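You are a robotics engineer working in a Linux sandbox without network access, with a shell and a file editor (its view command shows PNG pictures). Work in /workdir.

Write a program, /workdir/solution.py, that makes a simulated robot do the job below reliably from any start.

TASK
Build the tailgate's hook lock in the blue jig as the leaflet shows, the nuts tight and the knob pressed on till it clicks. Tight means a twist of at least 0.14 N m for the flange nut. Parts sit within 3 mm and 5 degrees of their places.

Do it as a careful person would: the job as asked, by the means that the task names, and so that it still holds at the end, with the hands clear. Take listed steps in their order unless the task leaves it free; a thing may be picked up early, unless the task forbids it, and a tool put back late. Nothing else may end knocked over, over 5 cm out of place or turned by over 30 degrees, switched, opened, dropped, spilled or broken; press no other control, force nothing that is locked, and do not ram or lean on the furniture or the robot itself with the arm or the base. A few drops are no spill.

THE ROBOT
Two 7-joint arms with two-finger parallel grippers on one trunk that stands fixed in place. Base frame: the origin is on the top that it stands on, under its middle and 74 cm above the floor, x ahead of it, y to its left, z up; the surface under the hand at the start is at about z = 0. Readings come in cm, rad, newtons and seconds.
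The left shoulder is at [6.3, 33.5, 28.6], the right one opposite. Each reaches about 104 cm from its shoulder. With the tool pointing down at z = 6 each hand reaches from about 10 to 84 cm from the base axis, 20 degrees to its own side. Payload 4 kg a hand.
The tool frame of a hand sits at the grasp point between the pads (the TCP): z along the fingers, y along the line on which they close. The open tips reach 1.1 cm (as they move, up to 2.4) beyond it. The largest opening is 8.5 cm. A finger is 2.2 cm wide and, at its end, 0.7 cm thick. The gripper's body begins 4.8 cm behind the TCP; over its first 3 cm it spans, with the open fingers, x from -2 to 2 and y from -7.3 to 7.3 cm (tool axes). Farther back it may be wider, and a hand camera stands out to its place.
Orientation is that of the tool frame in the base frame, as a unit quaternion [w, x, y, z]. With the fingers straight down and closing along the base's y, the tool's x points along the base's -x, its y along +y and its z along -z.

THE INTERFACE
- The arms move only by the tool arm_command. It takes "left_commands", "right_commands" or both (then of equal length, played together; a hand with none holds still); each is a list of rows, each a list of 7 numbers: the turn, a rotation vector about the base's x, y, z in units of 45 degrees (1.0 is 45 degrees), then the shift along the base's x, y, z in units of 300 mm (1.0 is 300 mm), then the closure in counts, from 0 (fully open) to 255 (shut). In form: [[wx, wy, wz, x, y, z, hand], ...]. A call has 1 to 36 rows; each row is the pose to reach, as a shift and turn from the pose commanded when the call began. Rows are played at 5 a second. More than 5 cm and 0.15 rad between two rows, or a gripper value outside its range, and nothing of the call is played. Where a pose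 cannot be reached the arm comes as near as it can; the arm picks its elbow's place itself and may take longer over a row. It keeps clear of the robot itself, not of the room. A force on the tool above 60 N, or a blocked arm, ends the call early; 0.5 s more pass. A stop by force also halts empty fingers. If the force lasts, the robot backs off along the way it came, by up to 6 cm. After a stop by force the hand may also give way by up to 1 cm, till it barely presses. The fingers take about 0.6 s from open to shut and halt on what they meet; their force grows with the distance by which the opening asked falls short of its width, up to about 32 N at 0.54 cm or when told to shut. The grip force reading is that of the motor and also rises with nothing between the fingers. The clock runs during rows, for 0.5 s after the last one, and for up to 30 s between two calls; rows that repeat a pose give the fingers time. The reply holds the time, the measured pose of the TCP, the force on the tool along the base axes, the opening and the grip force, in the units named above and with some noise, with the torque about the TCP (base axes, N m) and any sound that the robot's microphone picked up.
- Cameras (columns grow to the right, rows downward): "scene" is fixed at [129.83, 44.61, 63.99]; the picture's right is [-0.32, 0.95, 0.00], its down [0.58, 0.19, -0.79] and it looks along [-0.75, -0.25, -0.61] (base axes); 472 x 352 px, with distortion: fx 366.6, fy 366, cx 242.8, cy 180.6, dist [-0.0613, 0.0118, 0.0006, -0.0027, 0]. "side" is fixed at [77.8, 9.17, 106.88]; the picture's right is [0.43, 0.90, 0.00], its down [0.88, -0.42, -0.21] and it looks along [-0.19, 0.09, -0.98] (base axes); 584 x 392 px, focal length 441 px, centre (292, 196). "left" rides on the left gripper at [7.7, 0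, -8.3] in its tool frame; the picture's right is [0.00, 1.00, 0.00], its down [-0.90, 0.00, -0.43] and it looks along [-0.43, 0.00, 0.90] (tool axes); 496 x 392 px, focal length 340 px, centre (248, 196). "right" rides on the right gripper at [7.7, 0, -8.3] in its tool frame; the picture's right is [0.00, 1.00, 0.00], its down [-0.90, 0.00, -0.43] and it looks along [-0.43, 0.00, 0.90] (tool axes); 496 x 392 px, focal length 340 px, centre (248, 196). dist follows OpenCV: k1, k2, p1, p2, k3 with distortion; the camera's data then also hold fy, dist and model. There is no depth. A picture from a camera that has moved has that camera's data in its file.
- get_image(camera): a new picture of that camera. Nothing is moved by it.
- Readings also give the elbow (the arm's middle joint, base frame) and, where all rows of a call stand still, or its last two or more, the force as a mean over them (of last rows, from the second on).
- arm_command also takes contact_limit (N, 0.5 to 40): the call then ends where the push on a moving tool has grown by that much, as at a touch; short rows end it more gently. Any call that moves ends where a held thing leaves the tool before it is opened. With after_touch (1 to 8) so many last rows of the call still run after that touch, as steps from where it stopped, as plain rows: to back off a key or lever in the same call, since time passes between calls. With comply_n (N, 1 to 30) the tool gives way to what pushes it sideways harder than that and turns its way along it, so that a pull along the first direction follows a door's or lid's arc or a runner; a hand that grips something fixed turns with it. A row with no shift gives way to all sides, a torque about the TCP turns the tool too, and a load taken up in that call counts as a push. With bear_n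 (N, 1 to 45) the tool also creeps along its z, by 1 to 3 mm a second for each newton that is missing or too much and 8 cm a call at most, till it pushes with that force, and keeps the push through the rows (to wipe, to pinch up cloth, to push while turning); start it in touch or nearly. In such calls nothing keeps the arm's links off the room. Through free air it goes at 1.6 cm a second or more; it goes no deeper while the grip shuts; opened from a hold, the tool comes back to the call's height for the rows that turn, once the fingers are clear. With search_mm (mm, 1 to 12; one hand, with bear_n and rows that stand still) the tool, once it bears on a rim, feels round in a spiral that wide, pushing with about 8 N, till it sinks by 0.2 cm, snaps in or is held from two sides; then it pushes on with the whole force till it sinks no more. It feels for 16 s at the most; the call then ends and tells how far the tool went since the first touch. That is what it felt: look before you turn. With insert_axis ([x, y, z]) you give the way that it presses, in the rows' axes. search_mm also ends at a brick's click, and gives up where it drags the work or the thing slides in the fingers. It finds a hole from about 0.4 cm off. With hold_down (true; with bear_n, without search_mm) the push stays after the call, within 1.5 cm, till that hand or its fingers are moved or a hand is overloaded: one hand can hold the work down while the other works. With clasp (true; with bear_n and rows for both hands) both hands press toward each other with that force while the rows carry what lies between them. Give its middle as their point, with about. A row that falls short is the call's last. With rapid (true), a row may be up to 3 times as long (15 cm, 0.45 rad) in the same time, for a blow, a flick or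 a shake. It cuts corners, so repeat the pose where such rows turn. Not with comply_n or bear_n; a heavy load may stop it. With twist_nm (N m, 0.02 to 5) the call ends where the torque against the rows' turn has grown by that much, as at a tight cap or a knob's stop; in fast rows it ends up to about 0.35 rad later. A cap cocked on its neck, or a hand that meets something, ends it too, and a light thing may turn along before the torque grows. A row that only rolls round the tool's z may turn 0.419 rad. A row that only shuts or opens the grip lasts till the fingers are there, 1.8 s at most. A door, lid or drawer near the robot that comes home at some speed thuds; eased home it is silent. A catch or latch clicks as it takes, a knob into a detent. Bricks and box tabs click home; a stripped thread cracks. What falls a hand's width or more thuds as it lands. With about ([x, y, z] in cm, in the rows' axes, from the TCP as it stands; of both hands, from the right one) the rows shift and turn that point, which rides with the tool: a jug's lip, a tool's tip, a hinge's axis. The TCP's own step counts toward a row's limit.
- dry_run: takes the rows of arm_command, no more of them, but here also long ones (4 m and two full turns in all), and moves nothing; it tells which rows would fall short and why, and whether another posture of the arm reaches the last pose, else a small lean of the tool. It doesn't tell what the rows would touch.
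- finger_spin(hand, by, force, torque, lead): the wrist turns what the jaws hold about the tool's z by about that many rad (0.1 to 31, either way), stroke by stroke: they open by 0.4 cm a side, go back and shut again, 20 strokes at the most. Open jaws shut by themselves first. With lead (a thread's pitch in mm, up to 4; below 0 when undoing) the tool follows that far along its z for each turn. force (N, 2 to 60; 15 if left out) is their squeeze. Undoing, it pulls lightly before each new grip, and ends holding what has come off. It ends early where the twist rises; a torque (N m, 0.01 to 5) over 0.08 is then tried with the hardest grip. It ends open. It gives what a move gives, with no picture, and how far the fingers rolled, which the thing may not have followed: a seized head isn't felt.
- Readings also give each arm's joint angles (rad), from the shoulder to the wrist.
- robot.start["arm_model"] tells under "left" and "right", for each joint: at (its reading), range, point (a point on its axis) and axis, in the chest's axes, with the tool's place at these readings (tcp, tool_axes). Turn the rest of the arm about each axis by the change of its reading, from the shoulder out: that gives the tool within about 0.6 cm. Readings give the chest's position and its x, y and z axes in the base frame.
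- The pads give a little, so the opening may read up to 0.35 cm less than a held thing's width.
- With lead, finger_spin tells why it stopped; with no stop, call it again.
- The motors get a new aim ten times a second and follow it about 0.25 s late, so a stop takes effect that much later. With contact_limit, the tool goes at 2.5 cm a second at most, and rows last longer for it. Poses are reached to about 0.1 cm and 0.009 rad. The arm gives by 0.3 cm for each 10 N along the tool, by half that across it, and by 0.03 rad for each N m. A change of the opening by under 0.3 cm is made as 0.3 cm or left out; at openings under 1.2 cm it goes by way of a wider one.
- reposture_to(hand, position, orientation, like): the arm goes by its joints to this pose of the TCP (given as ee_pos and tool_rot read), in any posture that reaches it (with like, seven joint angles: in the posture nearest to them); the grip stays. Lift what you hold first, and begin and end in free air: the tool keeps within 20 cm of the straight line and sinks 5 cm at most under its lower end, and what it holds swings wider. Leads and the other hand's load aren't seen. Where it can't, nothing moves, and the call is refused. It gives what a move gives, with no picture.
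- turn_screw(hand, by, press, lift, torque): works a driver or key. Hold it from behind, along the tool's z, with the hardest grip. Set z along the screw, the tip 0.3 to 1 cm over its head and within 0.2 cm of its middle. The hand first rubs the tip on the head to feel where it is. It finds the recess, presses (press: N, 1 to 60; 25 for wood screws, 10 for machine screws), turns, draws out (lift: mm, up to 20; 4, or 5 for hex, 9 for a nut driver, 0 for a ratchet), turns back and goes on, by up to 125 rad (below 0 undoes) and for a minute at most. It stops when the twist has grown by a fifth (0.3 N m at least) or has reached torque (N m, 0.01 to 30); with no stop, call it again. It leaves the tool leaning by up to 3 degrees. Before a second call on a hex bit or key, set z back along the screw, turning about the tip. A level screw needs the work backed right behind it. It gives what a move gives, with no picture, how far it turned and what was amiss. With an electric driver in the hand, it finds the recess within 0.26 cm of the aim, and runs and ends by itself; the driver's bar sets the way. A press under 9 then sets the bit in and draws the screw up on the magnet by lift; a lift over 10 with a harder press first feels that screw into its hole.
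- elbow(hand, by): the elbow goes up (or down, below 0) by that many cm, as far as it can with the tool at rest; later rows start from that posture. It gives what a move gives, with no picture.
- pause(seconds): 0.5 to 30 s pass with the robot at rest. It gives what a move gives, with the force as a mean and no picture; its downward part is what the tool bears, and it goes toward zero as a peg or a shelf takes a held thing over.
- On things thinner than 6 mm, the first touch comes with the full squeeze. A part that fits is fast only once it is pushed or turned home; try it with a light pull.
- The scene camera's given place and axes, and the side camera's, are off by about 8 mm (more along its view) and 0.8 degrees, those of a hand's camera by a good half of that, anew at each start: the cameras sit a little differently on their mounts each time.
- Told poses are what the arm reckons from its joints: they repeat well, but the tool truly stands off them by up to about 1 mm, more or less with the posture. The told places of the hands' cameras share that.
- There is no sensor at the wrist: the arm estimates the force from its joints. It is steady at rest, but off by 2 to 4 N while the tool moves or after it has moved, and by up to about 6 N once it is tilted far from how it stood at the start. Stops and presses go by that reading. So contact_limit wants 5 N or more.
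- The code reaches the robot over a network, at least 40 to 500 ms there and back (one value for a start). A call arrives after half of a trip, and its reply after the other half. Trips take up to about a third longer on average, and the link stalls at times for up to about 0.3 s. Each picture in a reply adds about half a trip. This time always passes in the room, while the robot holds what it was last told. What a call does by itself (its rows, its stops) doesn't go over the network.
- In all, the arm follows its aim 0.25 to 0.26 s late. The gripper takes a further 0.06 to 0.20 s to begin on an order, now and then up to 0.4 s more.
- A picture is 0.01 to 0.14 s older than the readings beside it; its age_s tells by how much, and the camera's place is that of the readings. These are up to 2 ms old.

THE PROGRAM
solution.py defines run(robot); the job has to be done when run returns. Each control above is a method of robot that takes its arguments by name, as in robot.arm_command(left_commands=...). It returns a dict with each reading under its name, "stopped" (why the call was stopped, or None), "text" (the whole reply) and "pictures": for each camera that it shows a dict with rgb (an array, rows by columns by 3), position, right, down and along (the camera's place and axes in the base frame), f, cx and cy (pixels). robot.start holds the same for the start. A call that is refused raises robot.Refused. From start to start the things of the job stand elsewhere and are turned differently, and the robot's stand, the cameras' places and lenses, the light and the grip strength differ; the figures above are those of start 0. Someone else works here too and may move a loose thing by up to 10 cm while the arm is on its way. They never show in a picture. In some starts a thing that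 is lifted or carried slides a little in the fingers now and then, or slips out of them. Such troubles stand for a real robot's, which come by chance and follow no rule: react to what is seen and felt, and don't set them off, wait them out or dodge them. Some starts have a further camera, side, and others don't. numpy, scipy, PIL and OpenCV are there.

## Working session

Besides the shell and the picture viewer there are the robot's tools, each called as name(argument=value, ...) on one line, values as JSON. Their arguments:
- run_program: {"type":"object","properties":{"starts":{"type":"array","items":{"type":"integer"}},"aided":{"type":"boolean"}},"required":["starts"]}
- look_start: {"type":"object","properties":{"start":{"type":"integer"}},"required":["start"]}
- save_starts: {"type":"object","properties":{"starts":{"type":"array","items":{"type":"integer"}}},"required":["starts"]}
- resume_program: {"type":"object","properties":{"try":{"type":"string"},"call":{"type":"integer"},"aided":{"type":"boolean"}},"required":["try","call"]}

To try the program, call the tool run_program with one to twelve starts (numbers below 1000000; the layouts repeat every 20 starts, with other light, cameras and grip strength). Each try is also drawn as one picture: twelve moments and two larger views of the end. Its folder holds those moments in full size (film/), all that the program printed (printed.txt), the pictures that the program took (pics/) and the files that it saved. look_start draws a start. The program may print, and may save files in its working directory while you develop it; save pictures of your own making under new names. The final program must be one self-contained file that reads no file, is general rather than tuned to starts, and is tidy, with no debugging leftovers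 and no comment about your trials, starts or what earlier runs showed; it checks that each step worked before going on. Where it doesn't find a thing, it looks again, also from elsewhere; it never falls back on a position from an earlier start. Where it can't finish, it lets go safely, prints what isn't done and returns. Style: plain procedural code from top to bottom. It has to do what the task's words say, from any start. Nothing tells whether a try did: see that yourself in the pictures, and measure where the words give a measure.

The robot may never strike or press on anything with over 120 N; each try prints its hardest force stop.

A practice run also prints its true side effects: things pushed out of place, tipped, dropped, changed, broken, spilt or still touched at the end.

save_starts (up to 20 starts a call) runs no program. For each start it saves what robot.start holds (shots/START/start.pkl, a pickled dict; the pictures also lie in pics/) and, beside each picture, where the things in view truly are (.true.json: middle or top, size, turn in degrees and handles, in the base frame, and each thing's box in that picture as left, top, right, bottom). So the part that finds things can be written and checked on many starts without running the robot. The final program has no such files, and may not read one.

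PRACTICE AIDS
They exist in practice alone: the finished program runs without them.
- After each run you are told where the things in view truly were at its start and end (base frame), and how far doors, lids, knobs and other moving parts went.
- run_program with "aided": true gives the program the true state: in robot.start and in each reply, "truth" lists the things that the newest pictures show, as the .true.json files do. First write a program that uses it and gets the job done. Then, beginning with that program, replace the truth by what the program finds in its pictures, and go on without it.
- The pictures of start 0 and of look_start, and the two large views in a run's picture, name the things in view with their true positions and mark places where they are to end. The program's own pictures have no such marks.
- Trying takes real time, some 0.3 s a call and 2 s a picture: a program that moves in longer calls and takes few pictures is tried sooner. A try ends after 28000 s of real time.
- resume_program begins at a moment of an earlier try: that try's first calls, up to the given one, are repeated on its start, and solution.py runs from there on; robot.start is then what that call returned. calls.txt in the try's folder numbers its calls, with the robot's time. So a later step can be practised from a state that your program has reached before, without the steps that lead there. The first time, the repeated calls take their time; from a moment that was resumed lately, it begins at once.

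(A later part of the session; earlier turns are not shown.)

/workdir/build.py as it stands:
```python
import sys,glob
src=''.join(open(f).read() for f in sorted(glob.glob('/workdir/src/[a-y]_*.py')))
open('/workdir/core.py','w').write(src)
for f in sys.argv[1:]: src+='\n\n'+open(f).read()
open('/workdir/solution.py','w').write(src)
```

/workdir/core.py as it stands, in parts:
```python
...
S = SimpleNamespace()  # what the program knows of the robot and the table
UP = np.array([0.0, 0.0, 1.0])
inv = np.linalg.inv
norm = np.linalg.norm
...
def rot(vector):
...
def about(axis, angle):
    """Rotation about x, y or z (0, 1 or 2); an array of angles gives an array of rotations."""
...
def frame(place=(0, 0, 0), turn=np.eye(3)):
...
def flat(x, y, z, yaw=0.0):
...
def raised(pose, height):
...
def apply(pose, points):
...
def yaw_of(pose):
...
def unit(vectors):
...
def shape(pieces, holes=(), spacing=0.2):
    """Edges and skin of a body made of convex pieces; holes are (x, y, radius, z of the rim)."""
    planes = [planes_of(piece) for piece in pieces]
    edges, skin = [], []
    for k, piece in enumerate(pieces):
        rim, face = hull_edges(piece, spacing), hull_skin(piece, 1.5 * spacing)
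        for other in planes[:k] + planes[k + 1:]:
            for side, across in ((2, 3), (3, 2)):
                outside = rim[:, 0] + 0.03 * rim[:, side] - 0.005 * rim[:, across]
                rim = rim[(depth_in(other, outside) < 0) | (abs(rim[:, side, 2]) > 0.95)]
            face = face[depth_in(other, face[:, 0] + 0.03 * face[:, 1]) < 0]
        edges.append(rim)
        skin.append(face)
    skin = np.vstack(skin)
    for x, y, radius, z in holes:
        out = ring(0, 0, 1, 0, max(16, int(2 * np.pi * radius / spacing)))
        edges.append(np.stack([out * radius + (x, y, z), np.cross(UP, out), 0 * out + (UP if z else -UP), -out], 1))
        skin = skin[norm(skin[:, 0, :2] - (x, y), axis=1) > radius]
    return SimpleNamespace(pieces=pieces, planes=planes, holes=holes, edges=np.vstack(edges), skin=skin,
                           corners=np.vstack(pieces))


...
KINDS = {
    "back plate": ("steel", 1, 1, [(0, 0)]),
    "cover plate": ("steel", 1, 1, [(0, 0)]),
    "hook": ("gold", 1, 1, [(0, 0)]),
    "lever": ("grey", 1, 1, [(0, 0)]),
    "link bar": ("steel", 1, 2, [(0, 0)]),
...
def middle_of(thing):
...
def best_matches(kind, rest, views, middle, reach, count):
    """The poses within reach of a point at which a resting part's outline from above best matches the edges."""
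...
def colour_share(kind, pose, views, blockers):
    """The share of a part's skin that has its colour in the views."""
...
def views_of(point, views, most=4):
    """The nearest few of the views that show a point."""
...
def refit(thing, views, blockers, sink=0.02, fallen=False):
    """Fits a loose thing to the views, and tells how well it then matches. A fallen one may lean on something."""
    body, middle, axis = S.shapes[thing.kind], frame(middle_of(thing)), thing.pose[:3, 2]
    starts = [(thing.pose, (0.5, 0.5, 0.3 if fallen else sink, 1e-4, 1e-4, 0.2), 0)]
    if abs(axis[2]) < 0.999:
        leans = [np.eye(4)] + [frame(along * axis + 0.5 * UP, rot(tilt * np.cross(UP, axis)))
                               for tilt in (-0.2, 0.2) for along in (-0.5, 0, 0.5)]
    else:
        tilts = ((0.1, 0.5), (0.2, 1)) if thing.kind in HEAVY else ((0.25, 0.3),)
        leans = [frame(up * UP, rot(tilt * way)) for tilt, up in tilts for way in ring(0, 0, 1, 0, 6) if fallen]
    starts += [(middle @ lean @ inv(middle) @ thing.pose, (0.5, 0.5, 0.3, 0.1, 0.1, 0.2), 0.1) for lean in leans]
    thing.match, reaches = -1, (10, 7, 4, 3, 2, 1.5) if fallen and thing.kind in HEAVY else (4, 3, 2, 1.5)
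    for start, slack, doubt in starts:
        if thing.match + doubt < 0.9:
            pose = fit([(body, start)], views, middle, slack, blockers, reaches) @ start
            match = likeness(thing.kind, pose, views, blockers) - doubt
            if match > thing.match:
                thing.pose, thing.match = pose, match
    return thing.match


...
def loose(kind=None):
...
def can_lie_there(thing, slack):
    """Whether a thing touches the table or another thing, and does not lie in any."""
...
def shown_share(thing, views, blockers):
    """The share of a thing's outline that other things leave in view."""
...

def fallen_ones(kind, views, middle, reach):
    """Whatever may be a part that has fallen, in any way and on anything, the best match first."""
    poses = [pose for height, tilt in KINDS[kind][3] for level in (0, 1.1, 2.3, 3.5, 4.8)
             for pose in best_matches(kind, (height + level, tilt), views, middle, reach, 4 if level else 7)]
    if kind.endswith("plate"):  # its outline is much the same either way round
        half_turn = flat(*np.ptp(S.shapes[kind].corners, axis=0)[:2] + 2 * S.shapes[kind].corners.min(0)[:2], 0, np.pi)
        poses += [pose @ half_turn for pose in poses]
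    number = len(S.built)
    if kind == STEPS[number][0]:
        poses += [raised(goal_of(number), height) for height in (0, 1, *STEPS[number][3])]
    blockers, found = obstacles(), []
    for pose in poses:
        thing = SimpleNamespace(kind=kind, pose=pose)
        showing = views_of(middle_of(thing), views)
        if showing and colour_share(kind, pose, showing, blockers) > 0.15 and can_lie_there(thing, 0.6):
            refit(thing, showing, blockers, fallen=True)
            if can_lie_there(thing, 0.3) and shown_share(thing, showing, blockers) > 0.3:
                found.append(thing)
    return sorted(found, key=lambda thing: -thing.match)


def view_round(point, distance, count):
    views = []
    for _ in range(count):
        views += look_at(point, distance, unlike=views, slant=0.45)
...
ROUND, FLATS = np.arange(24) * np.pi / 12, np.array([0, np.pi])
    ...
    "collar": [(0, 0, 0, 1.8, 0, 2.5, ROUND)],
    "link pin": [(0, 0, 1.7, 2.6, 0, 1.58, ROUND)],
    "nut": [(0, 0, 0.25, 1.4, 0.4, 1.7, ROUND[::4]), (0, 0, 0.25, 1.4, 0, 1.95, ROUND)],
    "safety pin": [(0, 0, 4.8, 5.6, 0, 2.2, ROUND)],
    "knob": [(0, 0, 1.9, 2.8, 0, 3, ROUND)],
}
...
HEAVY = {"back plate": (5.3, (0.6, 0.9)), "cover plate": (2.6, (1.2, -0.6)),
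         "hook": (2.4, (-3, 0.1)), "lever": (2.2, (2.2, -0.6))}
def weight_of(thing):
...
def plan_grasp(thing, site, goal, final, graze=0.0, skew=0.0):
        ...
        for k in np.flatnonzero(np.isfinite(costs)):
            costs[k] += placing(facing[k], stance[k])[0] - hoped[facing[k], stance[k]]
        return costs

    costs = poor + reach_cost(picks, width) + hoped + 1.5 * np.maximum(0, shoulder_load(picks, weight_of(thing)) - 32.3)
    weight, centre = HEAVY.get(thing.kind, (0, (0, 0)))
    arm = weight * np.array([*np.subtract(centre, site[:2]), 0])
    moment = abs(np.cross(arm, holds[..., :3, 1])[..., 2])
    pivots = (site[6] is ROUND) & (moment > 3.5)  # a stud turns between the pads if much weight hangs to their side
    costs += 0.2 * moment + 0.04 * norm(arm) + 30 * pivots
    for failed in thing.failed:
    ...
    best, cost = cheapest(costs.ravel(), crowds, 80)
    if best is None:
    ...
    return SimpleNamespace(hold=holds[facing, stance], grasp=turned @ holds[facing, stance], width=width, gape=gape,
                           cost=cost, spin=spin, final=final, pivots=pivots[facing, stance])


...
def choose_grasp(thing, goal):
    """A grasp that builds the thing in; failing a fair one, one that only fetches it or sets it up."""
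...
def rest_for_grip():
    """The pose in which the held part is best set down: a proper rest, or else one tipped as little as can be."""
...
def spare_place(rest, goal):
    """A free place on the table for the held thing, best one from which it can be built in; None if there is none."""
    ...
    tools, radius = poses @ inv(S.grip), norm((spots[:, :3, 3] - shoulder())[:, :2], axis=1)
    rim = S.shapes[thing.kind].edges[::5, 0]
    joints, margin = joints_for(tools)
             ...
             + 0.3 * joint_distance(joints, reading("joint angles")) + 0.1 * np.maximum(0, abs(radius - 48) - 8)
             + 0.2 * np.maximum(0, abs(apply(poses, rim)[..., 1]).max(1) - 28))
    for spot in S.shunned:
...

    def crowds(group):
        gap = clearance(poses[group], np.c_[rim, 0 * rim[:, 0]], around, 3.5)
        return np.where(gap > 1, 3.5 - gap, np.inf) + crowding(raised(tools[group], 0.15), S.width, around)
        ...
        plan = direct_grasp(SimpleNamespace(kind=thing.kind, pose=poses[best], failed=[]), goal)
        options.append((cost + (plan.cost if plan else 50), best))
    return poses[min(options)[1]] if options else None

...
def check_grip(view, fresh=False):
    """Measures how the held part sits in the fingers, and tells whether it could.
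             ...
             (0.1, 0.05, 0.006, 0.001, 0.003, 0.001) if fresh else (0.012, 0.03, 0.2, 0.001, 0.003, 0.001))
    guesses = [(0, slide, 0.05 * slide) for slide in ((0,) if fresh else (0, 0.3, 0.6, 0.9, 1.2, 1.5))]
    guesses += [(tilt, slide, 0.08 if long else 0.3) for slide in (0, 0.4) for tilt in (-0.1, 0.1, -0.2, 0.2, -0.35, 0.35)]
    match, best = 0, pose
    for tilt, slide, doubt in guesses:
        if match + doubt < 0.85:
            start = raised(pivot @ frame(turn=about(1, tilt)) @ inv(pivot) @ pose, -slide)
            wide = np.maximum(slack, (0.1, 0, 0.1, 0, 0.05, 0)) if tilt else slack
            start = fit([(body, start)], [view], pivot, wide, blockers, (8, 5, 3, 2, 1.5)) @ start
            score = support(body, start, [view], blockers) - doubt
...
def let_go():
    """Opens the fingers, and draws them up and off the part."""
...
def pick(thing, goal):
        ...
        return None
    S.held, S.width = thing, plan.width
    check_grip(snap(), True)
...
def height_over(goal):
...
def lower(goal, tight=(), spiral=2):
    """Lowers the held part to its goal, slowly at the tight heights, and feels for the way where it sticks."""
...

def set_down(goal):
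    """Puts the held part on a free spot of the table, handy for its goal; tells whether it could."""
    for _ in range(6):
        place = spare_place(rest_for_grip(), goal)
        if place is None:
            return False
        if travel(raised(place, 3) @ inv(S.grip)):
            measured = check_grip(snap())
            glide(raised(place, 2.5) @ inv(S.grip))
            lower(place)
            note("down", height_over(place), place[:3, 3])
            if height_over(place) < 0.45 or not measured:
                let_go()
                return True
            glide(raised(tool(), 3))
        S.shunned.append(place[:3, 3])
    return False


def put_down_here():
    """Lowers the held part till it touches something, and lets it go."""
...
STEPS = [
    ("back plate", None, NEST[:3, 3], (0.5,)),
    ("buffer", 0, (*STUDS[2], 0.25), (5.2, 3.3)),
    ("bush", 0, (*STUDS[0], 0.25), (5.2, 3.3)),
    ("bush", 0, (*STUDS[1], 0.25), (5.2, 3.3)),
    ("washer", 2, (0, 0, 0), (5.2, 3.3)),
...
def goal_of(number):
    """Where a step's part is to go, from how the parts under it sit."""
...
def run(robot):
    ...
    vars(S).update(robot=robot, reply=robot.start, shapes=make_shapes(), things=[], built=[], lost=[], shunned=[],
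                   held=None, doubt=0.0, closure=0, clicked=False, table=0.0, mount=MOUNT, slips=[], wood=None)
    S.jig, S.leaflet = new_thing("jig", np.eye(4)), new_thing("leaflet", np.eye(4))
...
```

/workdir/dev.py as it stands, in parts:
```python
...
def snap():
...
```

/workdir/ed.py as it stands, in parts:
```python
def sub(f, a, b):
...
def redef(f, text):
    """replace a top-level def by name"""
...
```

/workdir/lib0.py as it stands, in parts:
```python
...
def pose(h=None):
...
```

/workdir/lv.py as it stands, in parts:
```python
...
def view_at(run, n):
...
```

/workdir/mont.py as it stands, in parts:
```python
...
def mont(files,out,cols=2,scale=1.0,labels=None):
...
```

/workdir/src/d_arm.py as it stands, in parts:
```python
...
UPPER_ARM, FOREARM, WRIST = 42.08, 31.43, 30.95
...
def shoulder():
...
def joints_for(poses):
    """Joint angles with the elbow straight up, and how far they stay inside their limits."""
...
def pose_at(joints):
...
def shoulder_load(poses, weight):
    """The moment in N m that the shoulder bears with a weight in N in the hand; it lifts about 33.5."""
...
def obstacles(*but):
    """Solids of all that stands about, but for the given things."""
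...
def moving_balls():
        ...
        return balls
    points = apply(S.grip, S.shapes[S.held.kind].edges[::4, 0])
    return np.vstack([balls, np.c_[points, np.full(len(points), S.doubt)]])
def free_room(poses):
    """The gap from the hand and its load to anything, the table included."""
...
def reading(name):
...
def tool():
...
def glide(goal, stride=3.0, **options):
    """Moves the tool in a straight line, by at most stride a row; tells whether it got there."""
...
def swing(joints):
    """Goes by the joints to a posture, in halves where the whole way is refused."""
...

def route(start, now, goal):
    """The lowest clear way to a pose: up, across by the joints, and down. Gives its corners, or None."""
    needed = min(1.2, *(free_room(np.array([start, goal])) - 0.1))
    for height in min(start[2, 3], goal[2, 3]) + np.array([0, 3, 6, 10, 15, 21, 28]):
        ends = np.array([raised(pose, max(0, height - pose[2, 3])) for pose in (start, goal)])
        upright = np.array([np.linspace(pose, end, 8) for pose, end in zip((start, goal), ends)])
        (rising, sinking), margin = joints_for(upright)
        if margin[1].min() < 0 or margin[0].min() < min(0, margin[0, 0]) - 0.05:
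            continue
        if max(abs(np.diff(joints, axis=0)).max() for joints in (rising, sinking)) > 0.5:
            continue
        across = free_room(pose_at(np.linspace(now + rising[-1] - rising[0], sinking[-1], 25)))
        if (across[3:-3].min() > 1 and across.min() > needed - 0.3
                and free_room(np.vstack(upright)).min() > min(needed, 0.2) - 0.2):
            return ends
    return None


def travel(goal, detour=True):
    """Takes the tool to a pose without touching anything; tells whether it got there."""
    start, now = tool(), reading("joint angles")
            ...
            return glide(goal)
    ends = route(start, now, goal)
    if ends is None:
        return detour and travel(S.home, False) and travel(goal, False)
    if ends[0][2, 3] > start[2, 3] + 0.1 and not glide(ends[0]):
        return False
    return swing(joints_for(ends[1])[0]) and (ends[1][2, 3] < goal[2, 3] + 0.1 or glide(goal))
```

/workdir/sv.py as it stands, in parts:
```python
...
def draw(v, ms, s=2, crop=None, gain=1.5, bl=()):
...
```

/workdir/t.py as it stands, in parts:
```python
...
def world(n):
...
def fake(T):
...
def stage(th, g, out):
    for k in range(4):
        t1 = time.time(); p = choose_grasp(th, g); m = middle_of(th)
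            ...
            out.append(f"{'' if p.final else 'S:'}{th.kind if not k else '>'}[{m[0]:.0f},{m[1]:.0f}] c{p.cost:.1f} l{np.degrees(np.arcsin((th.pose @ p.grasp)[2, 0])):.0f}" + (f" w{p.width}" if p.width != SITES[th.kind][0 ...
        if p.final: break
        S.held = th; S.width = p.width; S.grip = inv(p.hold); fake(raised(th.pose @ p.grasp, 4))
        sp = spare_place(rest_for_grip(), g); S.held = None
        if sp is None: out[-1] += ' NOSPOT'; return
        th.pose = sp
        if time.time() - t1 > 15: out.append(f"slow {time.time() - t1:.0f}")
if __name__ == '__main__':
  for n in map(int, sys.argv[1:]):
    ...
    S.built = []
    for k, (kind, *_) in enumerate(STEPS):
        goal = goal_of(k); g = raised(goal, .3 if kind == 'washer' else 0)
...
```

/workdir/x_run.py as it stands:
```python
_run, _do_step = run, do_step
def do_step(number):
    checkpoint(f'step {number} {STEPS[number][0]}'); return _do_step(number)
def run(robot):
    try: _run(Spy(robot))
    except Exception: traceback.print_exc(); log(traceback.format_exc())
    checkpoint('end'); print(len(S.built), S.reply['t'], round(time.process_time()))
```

View /workdir/v/a.png

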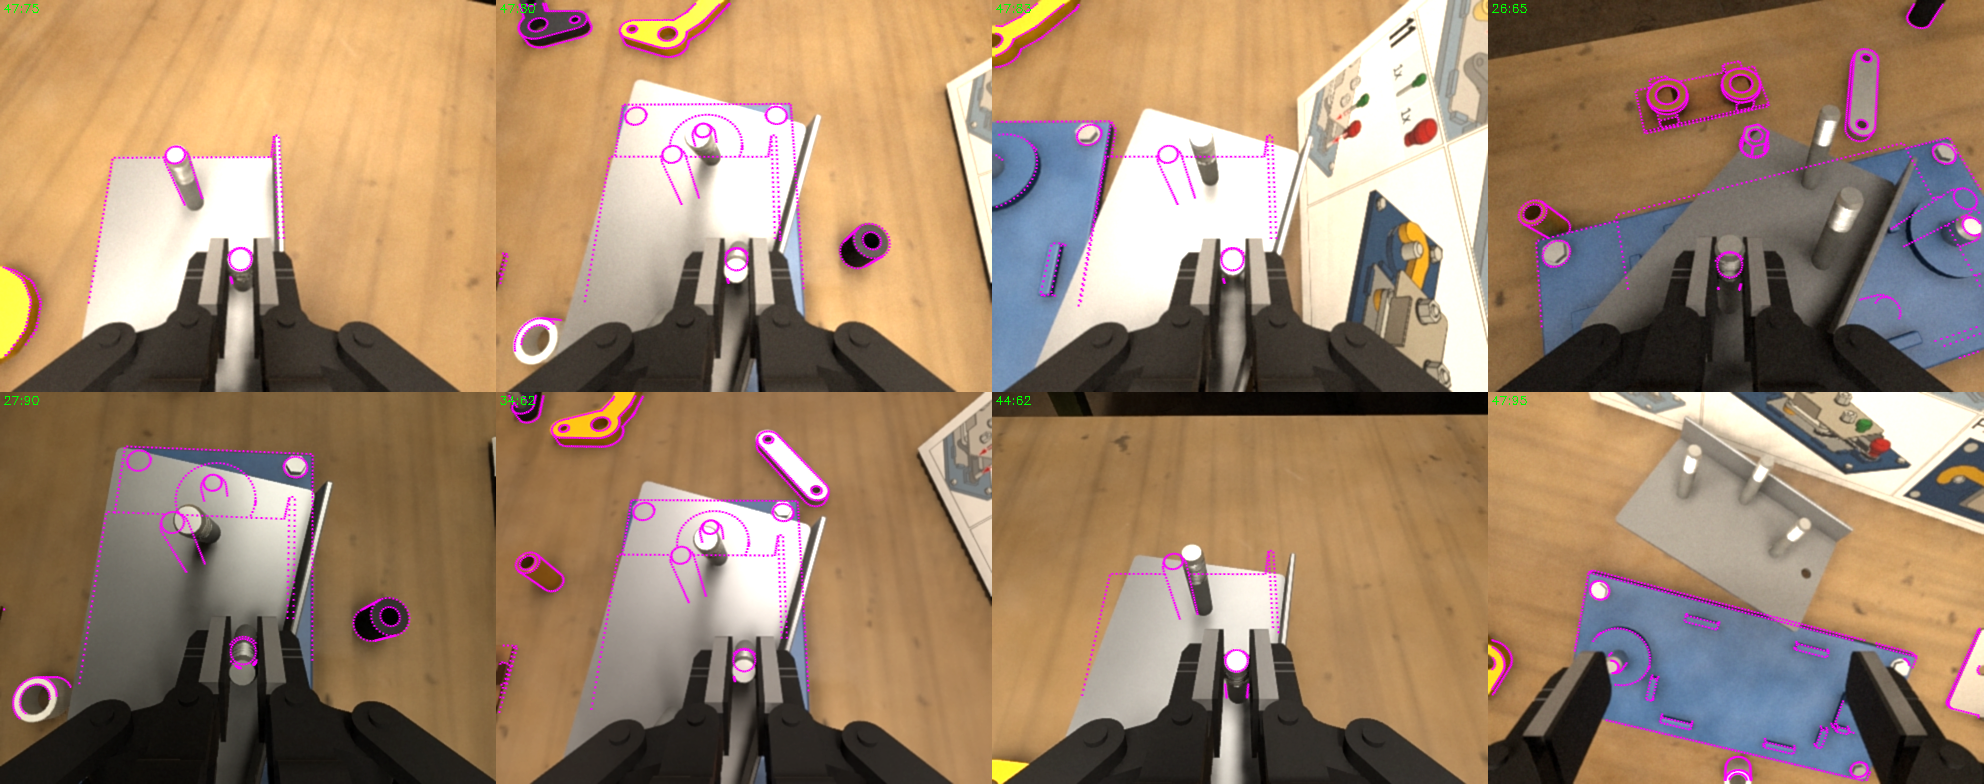

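```bash
cd /workdir && cat > e.py <<'E'
from ed import *
sub('a', '''    return SimpleNamespace(pieces=pieces, planes=planes, holes=holes, edges=np.vstack(edges), skin=skin,
                           corners=np.vstack(pieces))
''', '''    edges = np.vstack(edges)
    return SimpleNamespace(pieces=pieces, planes=planes, holes=holes, edges=edges, skin=skin, corners=np.vstack(pieces),
                           points=np.vstack([edges[::5, 0], skin[skin[:, 1, 2] < -0.9][::4, 0]]))
''')
sub('d', 'points = apply(S.grip, S.shapes[S.held.kind].edges[::4, 0])', 'points = apply(S.grip, S.shapes[S.held.kind].points)')
sub('g', 'rim = S.shapes[thing.kind].edges[::5, 0]', 'points = S.shapes[thing.kind].points')
sub('g', 'abs(apply(poses, rim)[..., 1])', 'abs(apply(poses, points[::4])[..., 1])')
sub('g', 'np.c_[rim, 0 * rim[:, 0]]', 'np.c_[points, 0 * points[:, 0]]')
sub('d', '''def route(start, now, goal):''', '''def postures_along(stops):
    return np.vstack([np.linspace(*leg, 24 // (len(stops) - 1) + 1) for leg in zip(stops, stops[1:])])


def stops_between(first, last):
    """Postures that lead from one to another, so that a part held by a stud stays level; None if it would not."""
    if S.held is None or not S.swivels:
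        return np.array([first, last])
    poses = pose_at(np.linspace(first, last, 5)[1:-1])
    turns = rot(np.cross(poses[:, :3, :3] @ S.grip[:3, 2], UP)) @ poses[:, :3, :3]
    levelled, margin = joints_for(frame(poses[:, :3, 3] + WRIST * (turns[..., 2] - poses[:, :3, 2]), turns))
    for stops in [np.array([first, last])] + [np.array([first, *levelled, last])] * int(margin.min() > 0):
        tilts = np.arccos(np.minimum((pose_at(postures_along(stops)) @ S.grip)[:, 2, 2], 1))
        if tilts.max() < tilts[0] + 0.2:
            return stops
    return None


def route(start, now, goal):''')
redef('d', '''
def route(start, now, goal):
    """The lowest clear way to a pose: up, across by the joints, and down. Gives the pose that it rises to and the
    postures that it goes across by, or None."""
    needed = min(1.2, *(free_room(np.array([start, goal])) - 0.1))
    for height in min(start[2, 3], goal[2, 3]) + np.array([0, 3, 6, 10, 15, 21, 28]):
        ends = np.array([raised(pose, max(0, height - pose[2, 3])) for pose in (start, goal)])
        upright = np.array([np.linspace(pose, end, 8) for pose, end in zip((start, goal), ends)])
        (rising, sinking), margin = joints_for(upright)
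        if margin[1].min() < 0 or margin[0].min() < min(0, margin[0, 0]) - 0.05:
            continue
        stops = stops_between(now + rising[-1] - rising[0], sinking[-1])
        if stops is None or max(abs(np.diff(joints, axis=0)).max() for joints in (rising, sinking)) > 0.5:
            continue
        across = free_room(pose_at(postures_along(stops)))
        if (across[3:-3].min() > 1 and across.min() > needed - 0.3
                and free_room(np.vstack(upright)).min() > min(needed, 0.2) - 0.2):
            return ends[0], stops[1:]
    return None
''')
sub('d', '''    ends = route(start, now, goal)
    if ends is None:
        return detour and travel(S.home, False) and travel(goal, False)
    if ends[0][2, 3] > start[2, 3] + 0.1 and not glide(ends[0]):
        return False
    return swing(joints_for(ends[1])[0]) and (ends[1][2, 3] < goal[2, 3] + 0.1 or glide(goal))''', '''    way = route(start, now, goal)
    if way is None:
        return detour and travel(S.home, False) and travel(goal, False)
    top, stops = way
    if top[2, 3] > start[2, 3] + 0.1 and not glide(top):
        return False
    return all(swing(stop) for stop in stops) and (pose_at(stops[-1])[2, 3] < goal[2, 3] + 0.1 or glide(goal))''')
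sub('g', '''    pivots = (site[6] is ROUND) & (moment > 3.5)  # a stud turns between the pads if much weight hangs to their side
''', '''    swivels = site[6] is ROUND and thing.kind in HEAVY
    pivots = swivels & (moment > 3.5)  # a stud turns between the pads if much weight hangs to their side
''')
sub('g', 'final=final, pivots=', 'final=final, swivels=swivels, pivots=')
sub('h', 'S.held, S.width = thing, plan.width', 'S.held, S.width, S.swivels = thing, plan.width, plan.swivels')
sub('g', '''        options.append((cost + (plan.cost if plan else 50), best))
''', '''        barred = S.swivels and route(tool(), reading("joint angles"), raised(tools[best], 3)) is None
        options.append((cost + (plan.cost if plan else 50) + 100 * barred, best))
''')
sub('g', '''    "link pin": [(0, 0, 1.7, 2.6, 0, 1.58, ROUND)],''', '''    "link pin": [(0, 0, 1.7, 2.6, 0, 1.58, ROUND), (0, 0, 0.3, 1.5, 0, 0.78, ROUND)],''')
sub('g', '''    "safety pin": [(0, 0, 4.8, 5.6, 0, 2.2, ROUND)],''', '''    "safety pin": [(0, 0, 4.8, 5.6, 0, 2.2, ROUND), (0, 0, 3.8, 4.6, 0, 1.4, ROUND), (0, 0, 2, 3.6, 0, 0.76, ROUND)],''')
sub('g', '''    "knob": [(0, 0, 1.9, 2.8, 0, 3, ROUND)],''', '''    "knob": [(0, 0, 1.9, 2.8, 0, 3, ROUND), (0, 0, 0, 0.9, 0, 1.74, ROUND)],''')

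sub('h', '''    guesses = [(0, slide, 0.05 * slide) for slide in ((0,) if fresh else (0, 0.3, 0.6, 0.9, 1.2, 1.5))]
    guesses += [(tilt, slide, 0.08 if long else 0.3) for slide in (0, 0.4) for tilt in (-0.1, 0.1, -0.2, 0.2, -0.35, 0.35)]
    match, best = 0, pose
    for tilt, slide, doubt in guesses:
        if match + doubt < 0.85:
            start = raised(pivot @ frame(turn=about(1, tilt)) @ inv(pivot) @ pose, -slide)
            wide = np.maximum(slack, (0.1, 0, 0.1, 0, 0.05, 0)) if tilt else slack
''', '''    guesses = [(0, 0, slide, 0.05 * slide) for slide in ((0,) if fresh else (0, 0.3, 0.6, 0.9, 1.2, 1.5))]
    guesses += [(tilt, spin, slide, 0.08 if long else 0.3) for spin in (0, -0.15, 0.15, -0.3, 0.3, -0.5, 0.5)
                for slide in (0, 0.4, 1) for tilt in (0, -0.1, 0.1, -0.2, 0.2, -0.35, 0.35, -0.5, 0.5)
                if (S.swivels if spin else tilt)]
    match, best = 0, pose
    for tilt, spin, slide, doubt in guesses:
        if match + doubt < 0.85:
            start = raised(pivot @ frame(turn=about(1, tilt) @ about(2, spin)) @ inv(pivot) @ pose, -slide)
            wide = np.maximum(slack, (0.1, 0, 0.1, 0, 0.05, 0.05 * S.swivels)) if tilt or spin else slack
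''')
redef('h', '''
def set_down(goal):
    """Puts the held part on a free spot of the table, handy for its goal; tells whether it could."""
    for _ in range(6):
        place = spare_place(rest_for_grip(), goal)
        if place is None:
            return False
        if travel(raised(place, 3 + 2 * S.doubt) @ inv(S.grip)):
            measured = check_grip(snap())
            if measured:
                glide(raised(place, 2.5) @ inv(S.grip))
            lower(place)
            note("down", height_over(place), place[:3, 3])
            if height_over(place) < 0.45 or not measured:
                let_go()
                return True
            glide(raised(tool(), 3))
        S.shunned.append(place[:3, 3])
    return False
''')
sub('f', '((0.1, 0.5), (0.2, 1)) if', '((0.1, 0.5), (0.2, 1), (0.35, 1.6)) if')
sub('r', 'doubt=0.0, closure=0,', 'doubt=0.0, swivels=False, closure=0,')
E
python e.py && python build.py dev.py x_run.py && cat > e.py <<'E'
exec(open('lv.py').read().split("if __name__")[0])
def note(*a): print('  ', *a)
L=[('025_start47',75),('025_start47',80),('025_start47',83),('025_start26',65),('025_start26',70),('025_start27',90),('025_start34',62),('025_start44',62)]
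ims=[]
for r,n in L:
    v=view_at(r,n); S.swivels=True; t0=time.time(); check_grip(v); print(r,n,time.time()-t0)
    ims.append(draw(v,[(S.held.kind,v.tool@S.grip)],1,None,1.3))
mont(ims,'/workdir/v/a.png',4,1,[f'{r[-2:]}:{n}' for r,n in L])
run='025_start47'
for ns, spot, reach in (((95,97,99),(53,2,0),(24,24)),):
    V=[view_at(run,n) for n in ns]; t0=time.time()
    F=fallen_ones('back plate',V,np.array(spot),reach)
    print(time.time()-t0)
    for t in F[:4]: print(round(t.match,2), middle_of(t), t.pose[:3,2], np.degrees(yaw_of(t.pose)))
print({k:len(b.points) for k,b in S.shapes.items()})
E
python e.py
```

```text
   grip back plate 0.8861788617886179 [-0.027  0.01   0.014  0.001  0.003 -0.008] 0.96
025_start47 75 0.019899606704711914
   grip back plate 0.774140024696667 [-2.264  0.11   0.517 -0.046  0.367 -0.268] 0.92
025_start47 80 1.8326430320739746
   grip back plate 0.7792151049889771 [-1.418  0.036  0.205 -0.041  0.14  -0.297] 0.92
025_start47 83 1.6506283283233643
   grip back plate 0.33130358567509627 [ 1.992  0.088  0.063  0.02   0.05  -0.528] 0.97
025_start26 65 4.070587873458862
   grip back plate 0.28372168879119714 [ 3.434  0.014  0.729  0.09  -0.422 -0.472] 0.97
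025_start26 70 3.6895980834960938
   grip back plate 0.8652554744525548 [-1.594  0.083  0.283 -0.021  0.336 -0.177] 0.96
025_start27 90 0.6717004776000977
   grip back plate 0.7997250859106529 [-2.235  0.088  0.447 -0.047  0.364 -0.258] 0.92
025_start34 62 0.7077131271362305
   grip back plate 0.8953086419753087 [-0.579  0.089  0.005  0.008  0.029 -0.166] 0.96
025_start44 62 0.5043613910675049
4.223090171813965
{'jig': 828, 'leaflet': 186, 'pin block': 88, 'washer stand': 105, 'back plate': 817, 'buffer': 176, 'bush': 168, 'washer': 79, 'lever': 273, 'hook': 321, 'link bar': 120, 'link pin': 163, 'collar': 130, 'cover plate': 320, 'nut': 60, 'safety pin': 313, 'knob': 224}
```

View /workdir/v/a.png

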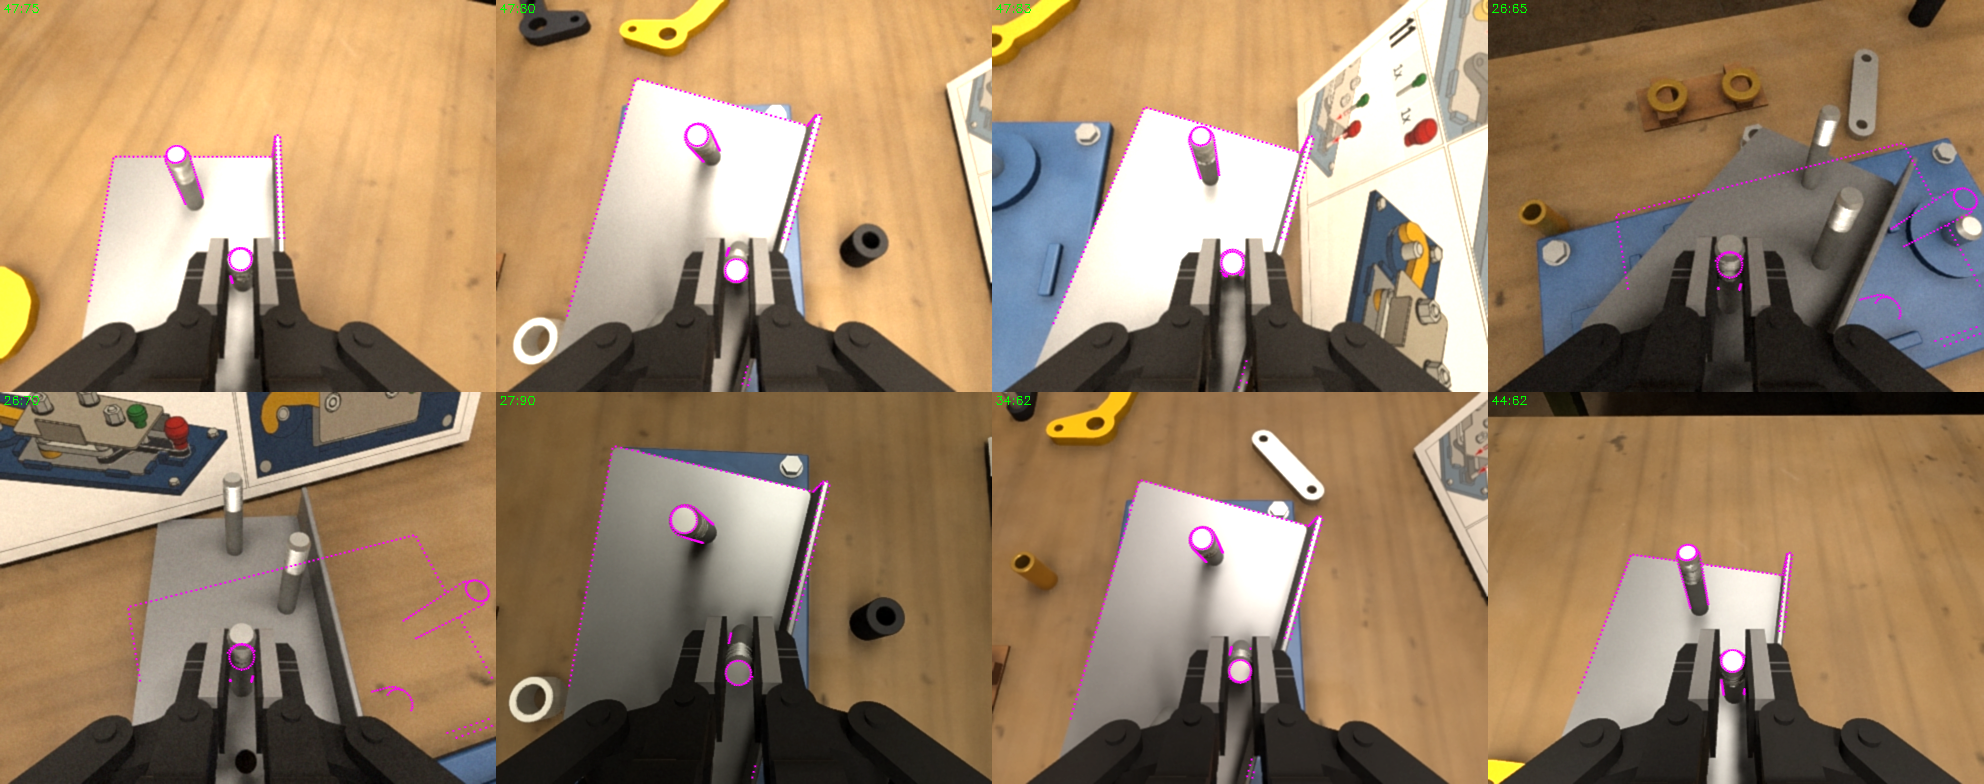

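```bash
cd /workdir && cat > e.py <<'E'
from ed import *
sub('h', 'for spin in (0, -0.15, 0.15, -0.3, 0.3, -0.5, 0.5)\n', 'for spin in sorted(np.arange(-7, 8) * 0.17, key=abs)\n')
sub('g', '0.04 * norm(arm)', '0.1 * norm(arm)')
redef('f', '''
def fallen_ones(kind, views, middle, reach):
    """Whatever may be a part that has fallen, in any way and on anything, the best match first."""
    poses = [pose for height, tilt in KINDS[kind][3] for level in (0, 1.1, 2.3, 3.5, 4.8)
             for pose in best_matches(kind, (height + level, tilt), views, middle, reach, 4 if level else 7)]
    if kind.endswith("plate"):  # its outline is much the same either way round
        corners = S.shapes[kind].corners
        poses += [pose @ flat(*(corners.min(0) + corners.max(0))[:2], 0, np.pi) for pose in poses]
    number = len(S.built)
    if kind == STEPS[number][0]:
        poses += [raised(goal_of(number), height) for height in (0, 1, *STEPS[number][3])]
    blockers, likely, found = obstacles(), [], []
    for pose in poses:
        thing = SimpleNamespace(kind=kind, pose=pose)
        thing.views = views_of(middle_of(thing), views)
        thing.match = colour_share(kind, pose, thing.views, blockers)
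        if thing.match > 0.15 and (kind in HEAVY or can_lie_there(thing, 0.6)):
            likely.append(thing)
    for thing in sorted(likely, key=lambda thing: -thing.match)[:24 if kind in HEAVY else None]:
        refit(thing, thing.views, blockers, fallen=True)
        if can_lie_there(thing, 0.3) and shown_share(thing, thing.views, blockers) > 0.3:
            found.append(thing)
    return sorted(found, key=lambda thing: -thing.match)
''')
E
python e.py && python build.py dev.py x_run.py && cat > e.py <<'E'
exec(open('lv.py').read().split("if __name__")[0])
def note(*a): print('  ', *a)
for r,n in [('025_start26',65),('025_start26',70)]:
    v=view_at(r,n); S.swivels=True; t0=time.time(); check_grip(v); print(r,n,time.time()-t0)
_r=refit
def refit(t,*a,**k):
    m0=t.match; p0=middle_of(t); y0=yaw_of(t.pose); m=_r(t,*a,**k); print('     ',round(m0,2),p0,round(np.degrees(y0)),'->',round(m,2),middle_of(t),t.pose[:3,2],round(np.degrees(yaw_of(t.pose)))); return m
for run, ns, spot, reach in (('025_start47',(95,97,99),(53,2,0),(24,24)),):
    V=[view_at(run,n) for n in ns]; t0=time.time()
    F=fallen_ones('back plate',V,np.array(spot),reach)
    print(time.time()-t0)
    for t in F[:4]: print(round(t.match,2), middle_of(t), t.pose[:3,2], np.degrees(yaw_of(t.pose)))
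E
python e.py
```

```text
   grip back plate 0.43937577658053734 [-1.256 -1.727 -0.636 -0.102 -0.233  0.714] 0.97
025_start26 65 8.425226211547852
   grip back plate 0.3356045294724978 [ 5.321 -1.007  1.607  0.211 -0.426 -0.998] 0.97
025_start26 70 7.713368892669678
      0.99 [53.413  1.897  4.972] 161 -> 0.39 [53.265  1.36   4.935] [-0.119 -0.373  0.92 ] 162
      0.97 [53.487  2.103  6.172] 161 -> 0.3 [53.487  2.018  5.068] [ 0. -0.  1.] 162
      0.97 [53.413  1.897  4.972] -19 -> 0.31 [53.422  1.855  5.199] [-0.  0.  1.] -18
      0.96 [53.113  1.597  6.172] 161 -> 0.33 [53.14   1.44   5.437] [-0.147 -0.27   0.951] 161
      0.95 [53.113  1.597  6.172] -19 -> 0.31 [53.421  1.85   5.216] [-0.  0.  1.] -18
      0.93 [53.187  1.803  7.472] 161 -> 0.26 [53.197  1.697  7.697] [-0.  0.  1.] 162
      0.89 [53.487  2.103  6.172] -19 -> 0.31 [53.436  1.899  5.145] [-0. -0.  1.] -18
      0.83 [53.187  1.803  7.472] -19 -> 0.23 [53.312  1.73   6.124] [-0. -0.  1.] -20
      0.22 [42.595 18.65   2.672] 0 -> 0.16 [42.686 18.691  2.849] [ 0. -0.  1.] 1
16.315524101257324
```

```bash
cd /workdir && cat > e.py <<'E'
exec(open('lv.py').read().split("if __name__")[0])
run='025_start47'; V=[view_at(run,n) for n in (95,97,99)]
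body=S.shapes['back plate']; c=body.corners; mid=(c.min(0)+c.max(0))/2
t=SimpleNamespace(kind='back plate',pose=flat(53.413,1.897,4.972,np.radians(161))@frame(-mid))
for k in range(3):
    t0=time.time(); m=refit(t,V,obstacles(),fallen=True); print(round(m,2),middle_of(t),t.pose[:3,2],round(np.degrees(yaw_of(t.pose))),time.time()-t0, can_lie_there(t,.3))
mont([draw(v,[('back plate',t.pose)],1,None,1.3) for v in V],'/workdir/v/a.png',3,1,['a','b','c'])
E
python e.py
```

```text
0.39 [53.277  1.362  4.935] [-0.115 -0.372  0.921] 162 1.9795899391174316 False
0.78 [53.161  0.992  4.812] [-0.168 -0.528  0.832] 162 0.7989168167114258 True
0.88 [53.161  0.992  4.811] [-0.168 -0.528  0.832] 162 0.09761357307434082 True
```

View /workdir/v/a.png

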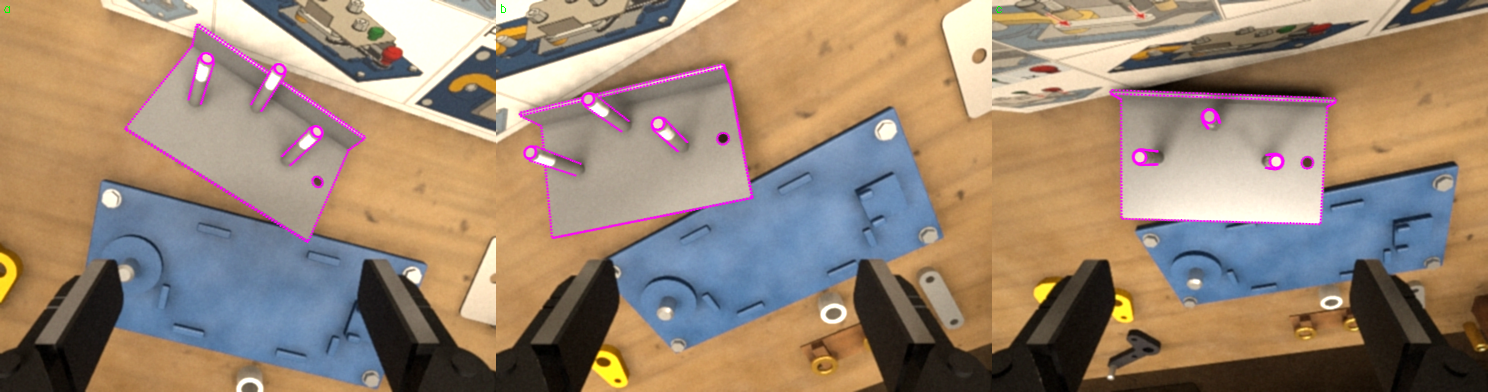

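```bash
cd /workdir && cat > e.py <<'E'
from ed import *
sub('f', '''        refit(thing, thing.views, blockers, fallen=True)
''', '''        if 0.25 < refit(thing, thing.views, blockers, fallen=True) < 0.7 and 0.8 < thing.pose[2, 2] < 0.999:
            refit(thing, thing.views, blockers, fallen=True)  # it may lean further
''')
sub('t.py', '''        if p.final: break
        S.held = th; S.width = p.width; S.grip = inv(p.hold); fake(raised(th.pose @ p.grasp, 4))
''', '''        S.held = th; S.width = p.width; S.grip = inv(p.hold); S.swivels = p.swivels; fake(raised(th.pose @ p.grasp, 4))
        if p.pivots:
            S.held = None; d = unit((shoulder() - th.pose[:3, 3]) * (1, 1, 0)); d *= np.sign(norm((shoulder() - th.pose[:3, 3])[:2]) - 45); th.pose = frame(6 * d) @ th.pose; out.append('drag'); continue
        if p.swivels and shoulder_load(tool(), 5.3) > 33.1:
            for _ in range(6):
                if shoulder_load(raised(tool(), -4), weight_of(th)) > 33.1: fake(frame(2 * unit((shoulder() - tool()[:3, 3]) * (1, 1, 0))) @ tool())
        if p.final:
            r = route(tool(), reading('joint angles'), raised(g, 5.3) @ p.hold) if p.swivels else (0, [0])
            if r is not None:
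                if p.swivels: out.append(f'route{len(r[1])}@{r[0][2, 3]:.0f}')
                S.held = None; break
            out.append('noroute')
''')
sub('t.py', '''        sp = spare_place(rest_for_grip(), g); S.held = None
''', '''        sp = spare_place(rest_for_grip(), g)
        if sp is not None and p.swivels:
            r = route(tool(), reading('joint angles'), raised(sp, 3) @ p.hold); out.append('NONE-route' if r is None else f'route{len(r[1])}')
        S.held = None
''')
sub('t.py', "    for k, (kind, *_) in enumerate(STEPS):", "    for k, (kind, *_) in enumerate(STEPS[:int(os.environ.get('N', 19))]):")
sub('t.py', "for k in range(4):", "for k in range(5):")
E
python e.py && python build.py dev.py x_run.py && export N=7 && (python t.py 0 2 4 5 6 7 8 9 10 > o1.txt 2>&1 & python t.py 1 3 11 12 13 14 15 16 17 18 > o2.txt 2>&1; wait; cat o1.txt o2.txt | cut -c1-320)
```

```text
0 37s noroute | route1 | slow 30 | >[74,7] c2.1 l-0 | route1@8
2 17s back plate[85,2] c6.8 l56 | route1@15 | S:lever[92,33] c3.6 l56 w1 | route4 | >[70,23] c1.1 l0
4 78s back plate[96,7] c10.5 l56 | noroute | NONE-route | slow 67 | >[33,0] c1.8 l0 | route1@12 | S:lever[84,32] c2.6 l16 w1 | route1 | >[57,2] c1.2 l-0
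5 16s back plate[82,2] c5.8 l40 | route1@12 | S:lever[90,30] c3.2 l32 w1 | route1 | >[31,3] c1.4 l-0
6 7s back plate[91,-2] c8.3 l48 | route4@24
7 27s back plate[90,3] c38.2 l64 | drag | >[85,5] c7.3 l48 | noroute | route1 | slow 22 | >[73,4] c2.1 l-0 | route1@8
8 11s noroute NOSPOT | S:lever[93,25] c4.4 l32 | >[72,10] c1.1 l0
9 8s back plate[89,14] c5.5 l48 | route1@15 | S:lever[94,32] c5.1 l32 | >[57,3] c1.1 l0
10 7s route4@9 | S:lever[90,26] c3.0 l24 w1 | route1 | >[55,0] c1.4 l-0
1 9s route1@9 | S:lever[18,-26] c5.0 l-32 | >[31,-3] c1.1 l0
3 8s route1@12
11 16s back plate[88,5] c5.6 l40 | route4@8 | S:lever[86,28] c3.0 l24 w1 | route1 | >[57,2] c1.2 l0
12 41s noroute | route1 | slow 32 | >[20,-1] c1.8 l0 | route1@15
13 8s route1@11
14 48s back plate[86,9] c7.2 l48 | noroute | NONE-route | slow 43 | >[39,-0] c1.8 l0 | route1@12
15 15s route4@9 | S:lever[91,24] c3.2 l32 w1 | route1 | >[57,3] c1.1 l0
16 13s route1@9 | S:lever[6,-21] c5.2 l-32 w2.75 | >[22,-2] c1.1 l-0
17 7s route1@19
18 7s route1@9
```

```bash
cd /workdir && cat > e.py <<'E'
exec(open('t.py').read().split("if __name__")[0])
for n in (0,4,6,7,8,12,14,2,5,9,10,11,15):
    world(n); S.built=[]; g=goal_of(0); th=loose('back plate')[0]
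    for _ in range(3):
        p=choose_grasp(th,g)
        if not p.pivots: break
        th.pose=frame(6*unit((shoulder()-th.pose[:3,3])*(1,1,0)))@th.pose
    S.held=th; S.width=p.width; S.grip=inv(p.hold); S.swivels=True; fake(raised(th.pose@p.grasp,4))
    for _ in range(6):
        if shoulder_load(raised(tool(), -4), 5.3) > 33.1: fake(frame(2 * unit((shoulder() - tool()[:3, 3]) * (1, 1, 0))) @ tool())
    a,b=tool(),raised(g,5.3)@p.hold; side=unit(np.cross(p.hold[:3,1],UP)); out=[]
    for h in (11,17,25):
        q0,q1=(joints_for(raised(x,max(0,h-x[2,3])))[0] for x in (a,b)); P=pose_at(np.linspace(q0,q1,25)); up=(P@S.grip)[:,2,:3]
        out.append(f"h{h} tilt {np.arccos(up[:,2].min()):.2f} harm {abs(up@side).max():.2f} room {free_room(P)[3:-3].min():.1f}")
    print(n,f"lean {np.degrees(np.arcsin(p.hold[2,0])):.0f} site {p.hold[:2,3].round()}",joints_for(a)[0].round(1),joints_for(b)[0].round(1),' | '.join(out))
    S.held=None
E
python e.py
```

```text
0 lean 40 site [1. 3.] [ 0.4  1.1  0.   1.  -0.5  0.4  0.7] [ 0.7  0.5  0.   2.3 -1.1 -0.5  0.4] h11 tilt 0.13 harm 0.02 room -2.5 | h17 tilt 0.21 harm 0.11 room -1.4 | h25 tilt 0.15 harm 0.14 room 2.0
4 lean 56 site [1. 3.] [ 0.4  1.1  0.   1.1 -1.5 -0.3  1.3] [ 0.7  0.7  0.   2.4 -0.7 -0.9  0.1] h11 tilt 0.10 harm 0.06 room -0.3 | h17 tilt 0.39 harm 0.20 room -3.8 | h25 tilt 0.30 harm 0.09 room 2.0
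6 lean 48 site [4. 1.] [ 0.3  1.1  0.   1.1 -1.1  0.3  1.3] [ 0.9  0.9  0.   1.6  0.7  1.3 -2.6] h11 tilt 0.91 harm 0.79 room -9.8 | h17 tilt 0.83 harm 0.74 room -5.6 | h25 tilt 0.73 harm 0.67 room -3.1
7 lean 48 site [1. 3.] [ 0.6  1.2  0.   0.8  1.   0.8 -1.5] [ 0.8  0.6  0.   2.4 -0.9 -0.7  0.1] h11 tilt 0.48 harm 0.34 room -6.1 | h17 tilt 0.44 harm 0.30 room -5.3 | h25 tilt 0.10 harm 0.10 room 2.0
8 lean 40 site [-1.  2.] [ 0.3  1.1  0.   1.  -0.7  0.5  1. ] [ 0.2  1.   0.   1.1 -0.4  1.6  2.6] h11 tilt 0.24 harm 0.23 room -3.2 | h17 tilt 0.25 harm 0.25 room -1.4 | h25 tilt 0.27 harm 0.26 room 2.0
12 lean 0 site [0. 3.] [ 1.3  0.5  0.   2.1  0.   0.6 -2.1] [ 0.4  0.6  0.   1.7 -0.   0.9 -0.2] h11 tilt 0.00 harm 0.00 room 1.0 | h17 tilt 0.00 harm 0.00 room 1.9 | h25 tilt 0.00 harm 0.00 room 2.0
14 lean 48 site [1. 3.] [ 0.5  1.2  0.   0.9  1.   0.8 -1.5] [ 0.8  0.6  0.   2.4 -0.9 -0.7  0.2] h11 tilt 0.47 harm 0.33 room -5.7 | h17 tilt 0.44 harm 0.28 room -5.5 | h25 tilt 0.10 harm 0.09 room 2.0
2 lean 56 site [ 4. -1.] [ 0.1  1.3  0.   0.8 -1.1  1.1  1.8] [-0.2  0.9  0.   1.7 -0.9  1.3  2.6] h11 tilt 0.09 harm 0.09 room 0.1 | h17 tilt 0.08 harm 0.08 room 2.0 | h25 tilt 0.08 harm 0.08 room 2.0
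5 lean 40 site [ 4. -1.] [ 0.2  1.2  0.   0.7 -0.7  1.2  1.6] [-0.1  0.7  0.   1.8 -0.8  1.   2.5] h11 tilt 0.03 harm 0.03 room 1.9 | h17 tilt 0.03 harm 0.03 room 2.0 | h25 tilt 0.03 harm 0.03 room 2.0
9 lean 48 site [ 4. -1.] [ 0.   1.2  0.   0.9 -1.   0.8  1.6] [-0.1  0.8  0.   1.8 -0.9  1.1  2.6] h11 tilt 0.12 harm 0.12 room -0.3 | h17 tilt 0.12 harm 0.12 room 2.0 | h25 tilt 0.12 harm 0.12 room 2.0
10 lean 40 site [ 4. -1.] [ 0.3  1.1  0.   1.1 -0.4  0.4  0.6] [-0.1  0.7  0.   1.8 -0.8  1.   2.5] h11 tilt 0.28 harm 0.28 room -0.6 | h17 tilt 0.28 harm 0.27 room 2.0 | h25 tilt 0.26 harm 0.26 room 2.0
11 lean 40 site [-4.  1.] [ 0.2  1.1  0.   1.  -0.7  0.6  1.1] [ 0.6  1.2  0.   0.6  0.5  1.8 -2.4] h11 tilt 0.77 harm 0.69 room -6.2 | h17 tilt 0.72 harm 0.66 room -0.5 | h25 tilt 0.64 harm 0.60 room 2.0
15 lean 16 site [-0.  2.] [ 0.4  1.1  0.   0.7  0.2  1.1 -0.8] [ 0.3  0.7  0.   1.5 -0.2  1.1  2.4] h11 tilt 0.28 harm 0.27 room 1.9 | h17 tilt 0.28 harm 0.27 room 2.0 | h25 tilt 0.27 harm 0.27 room 2.0
```

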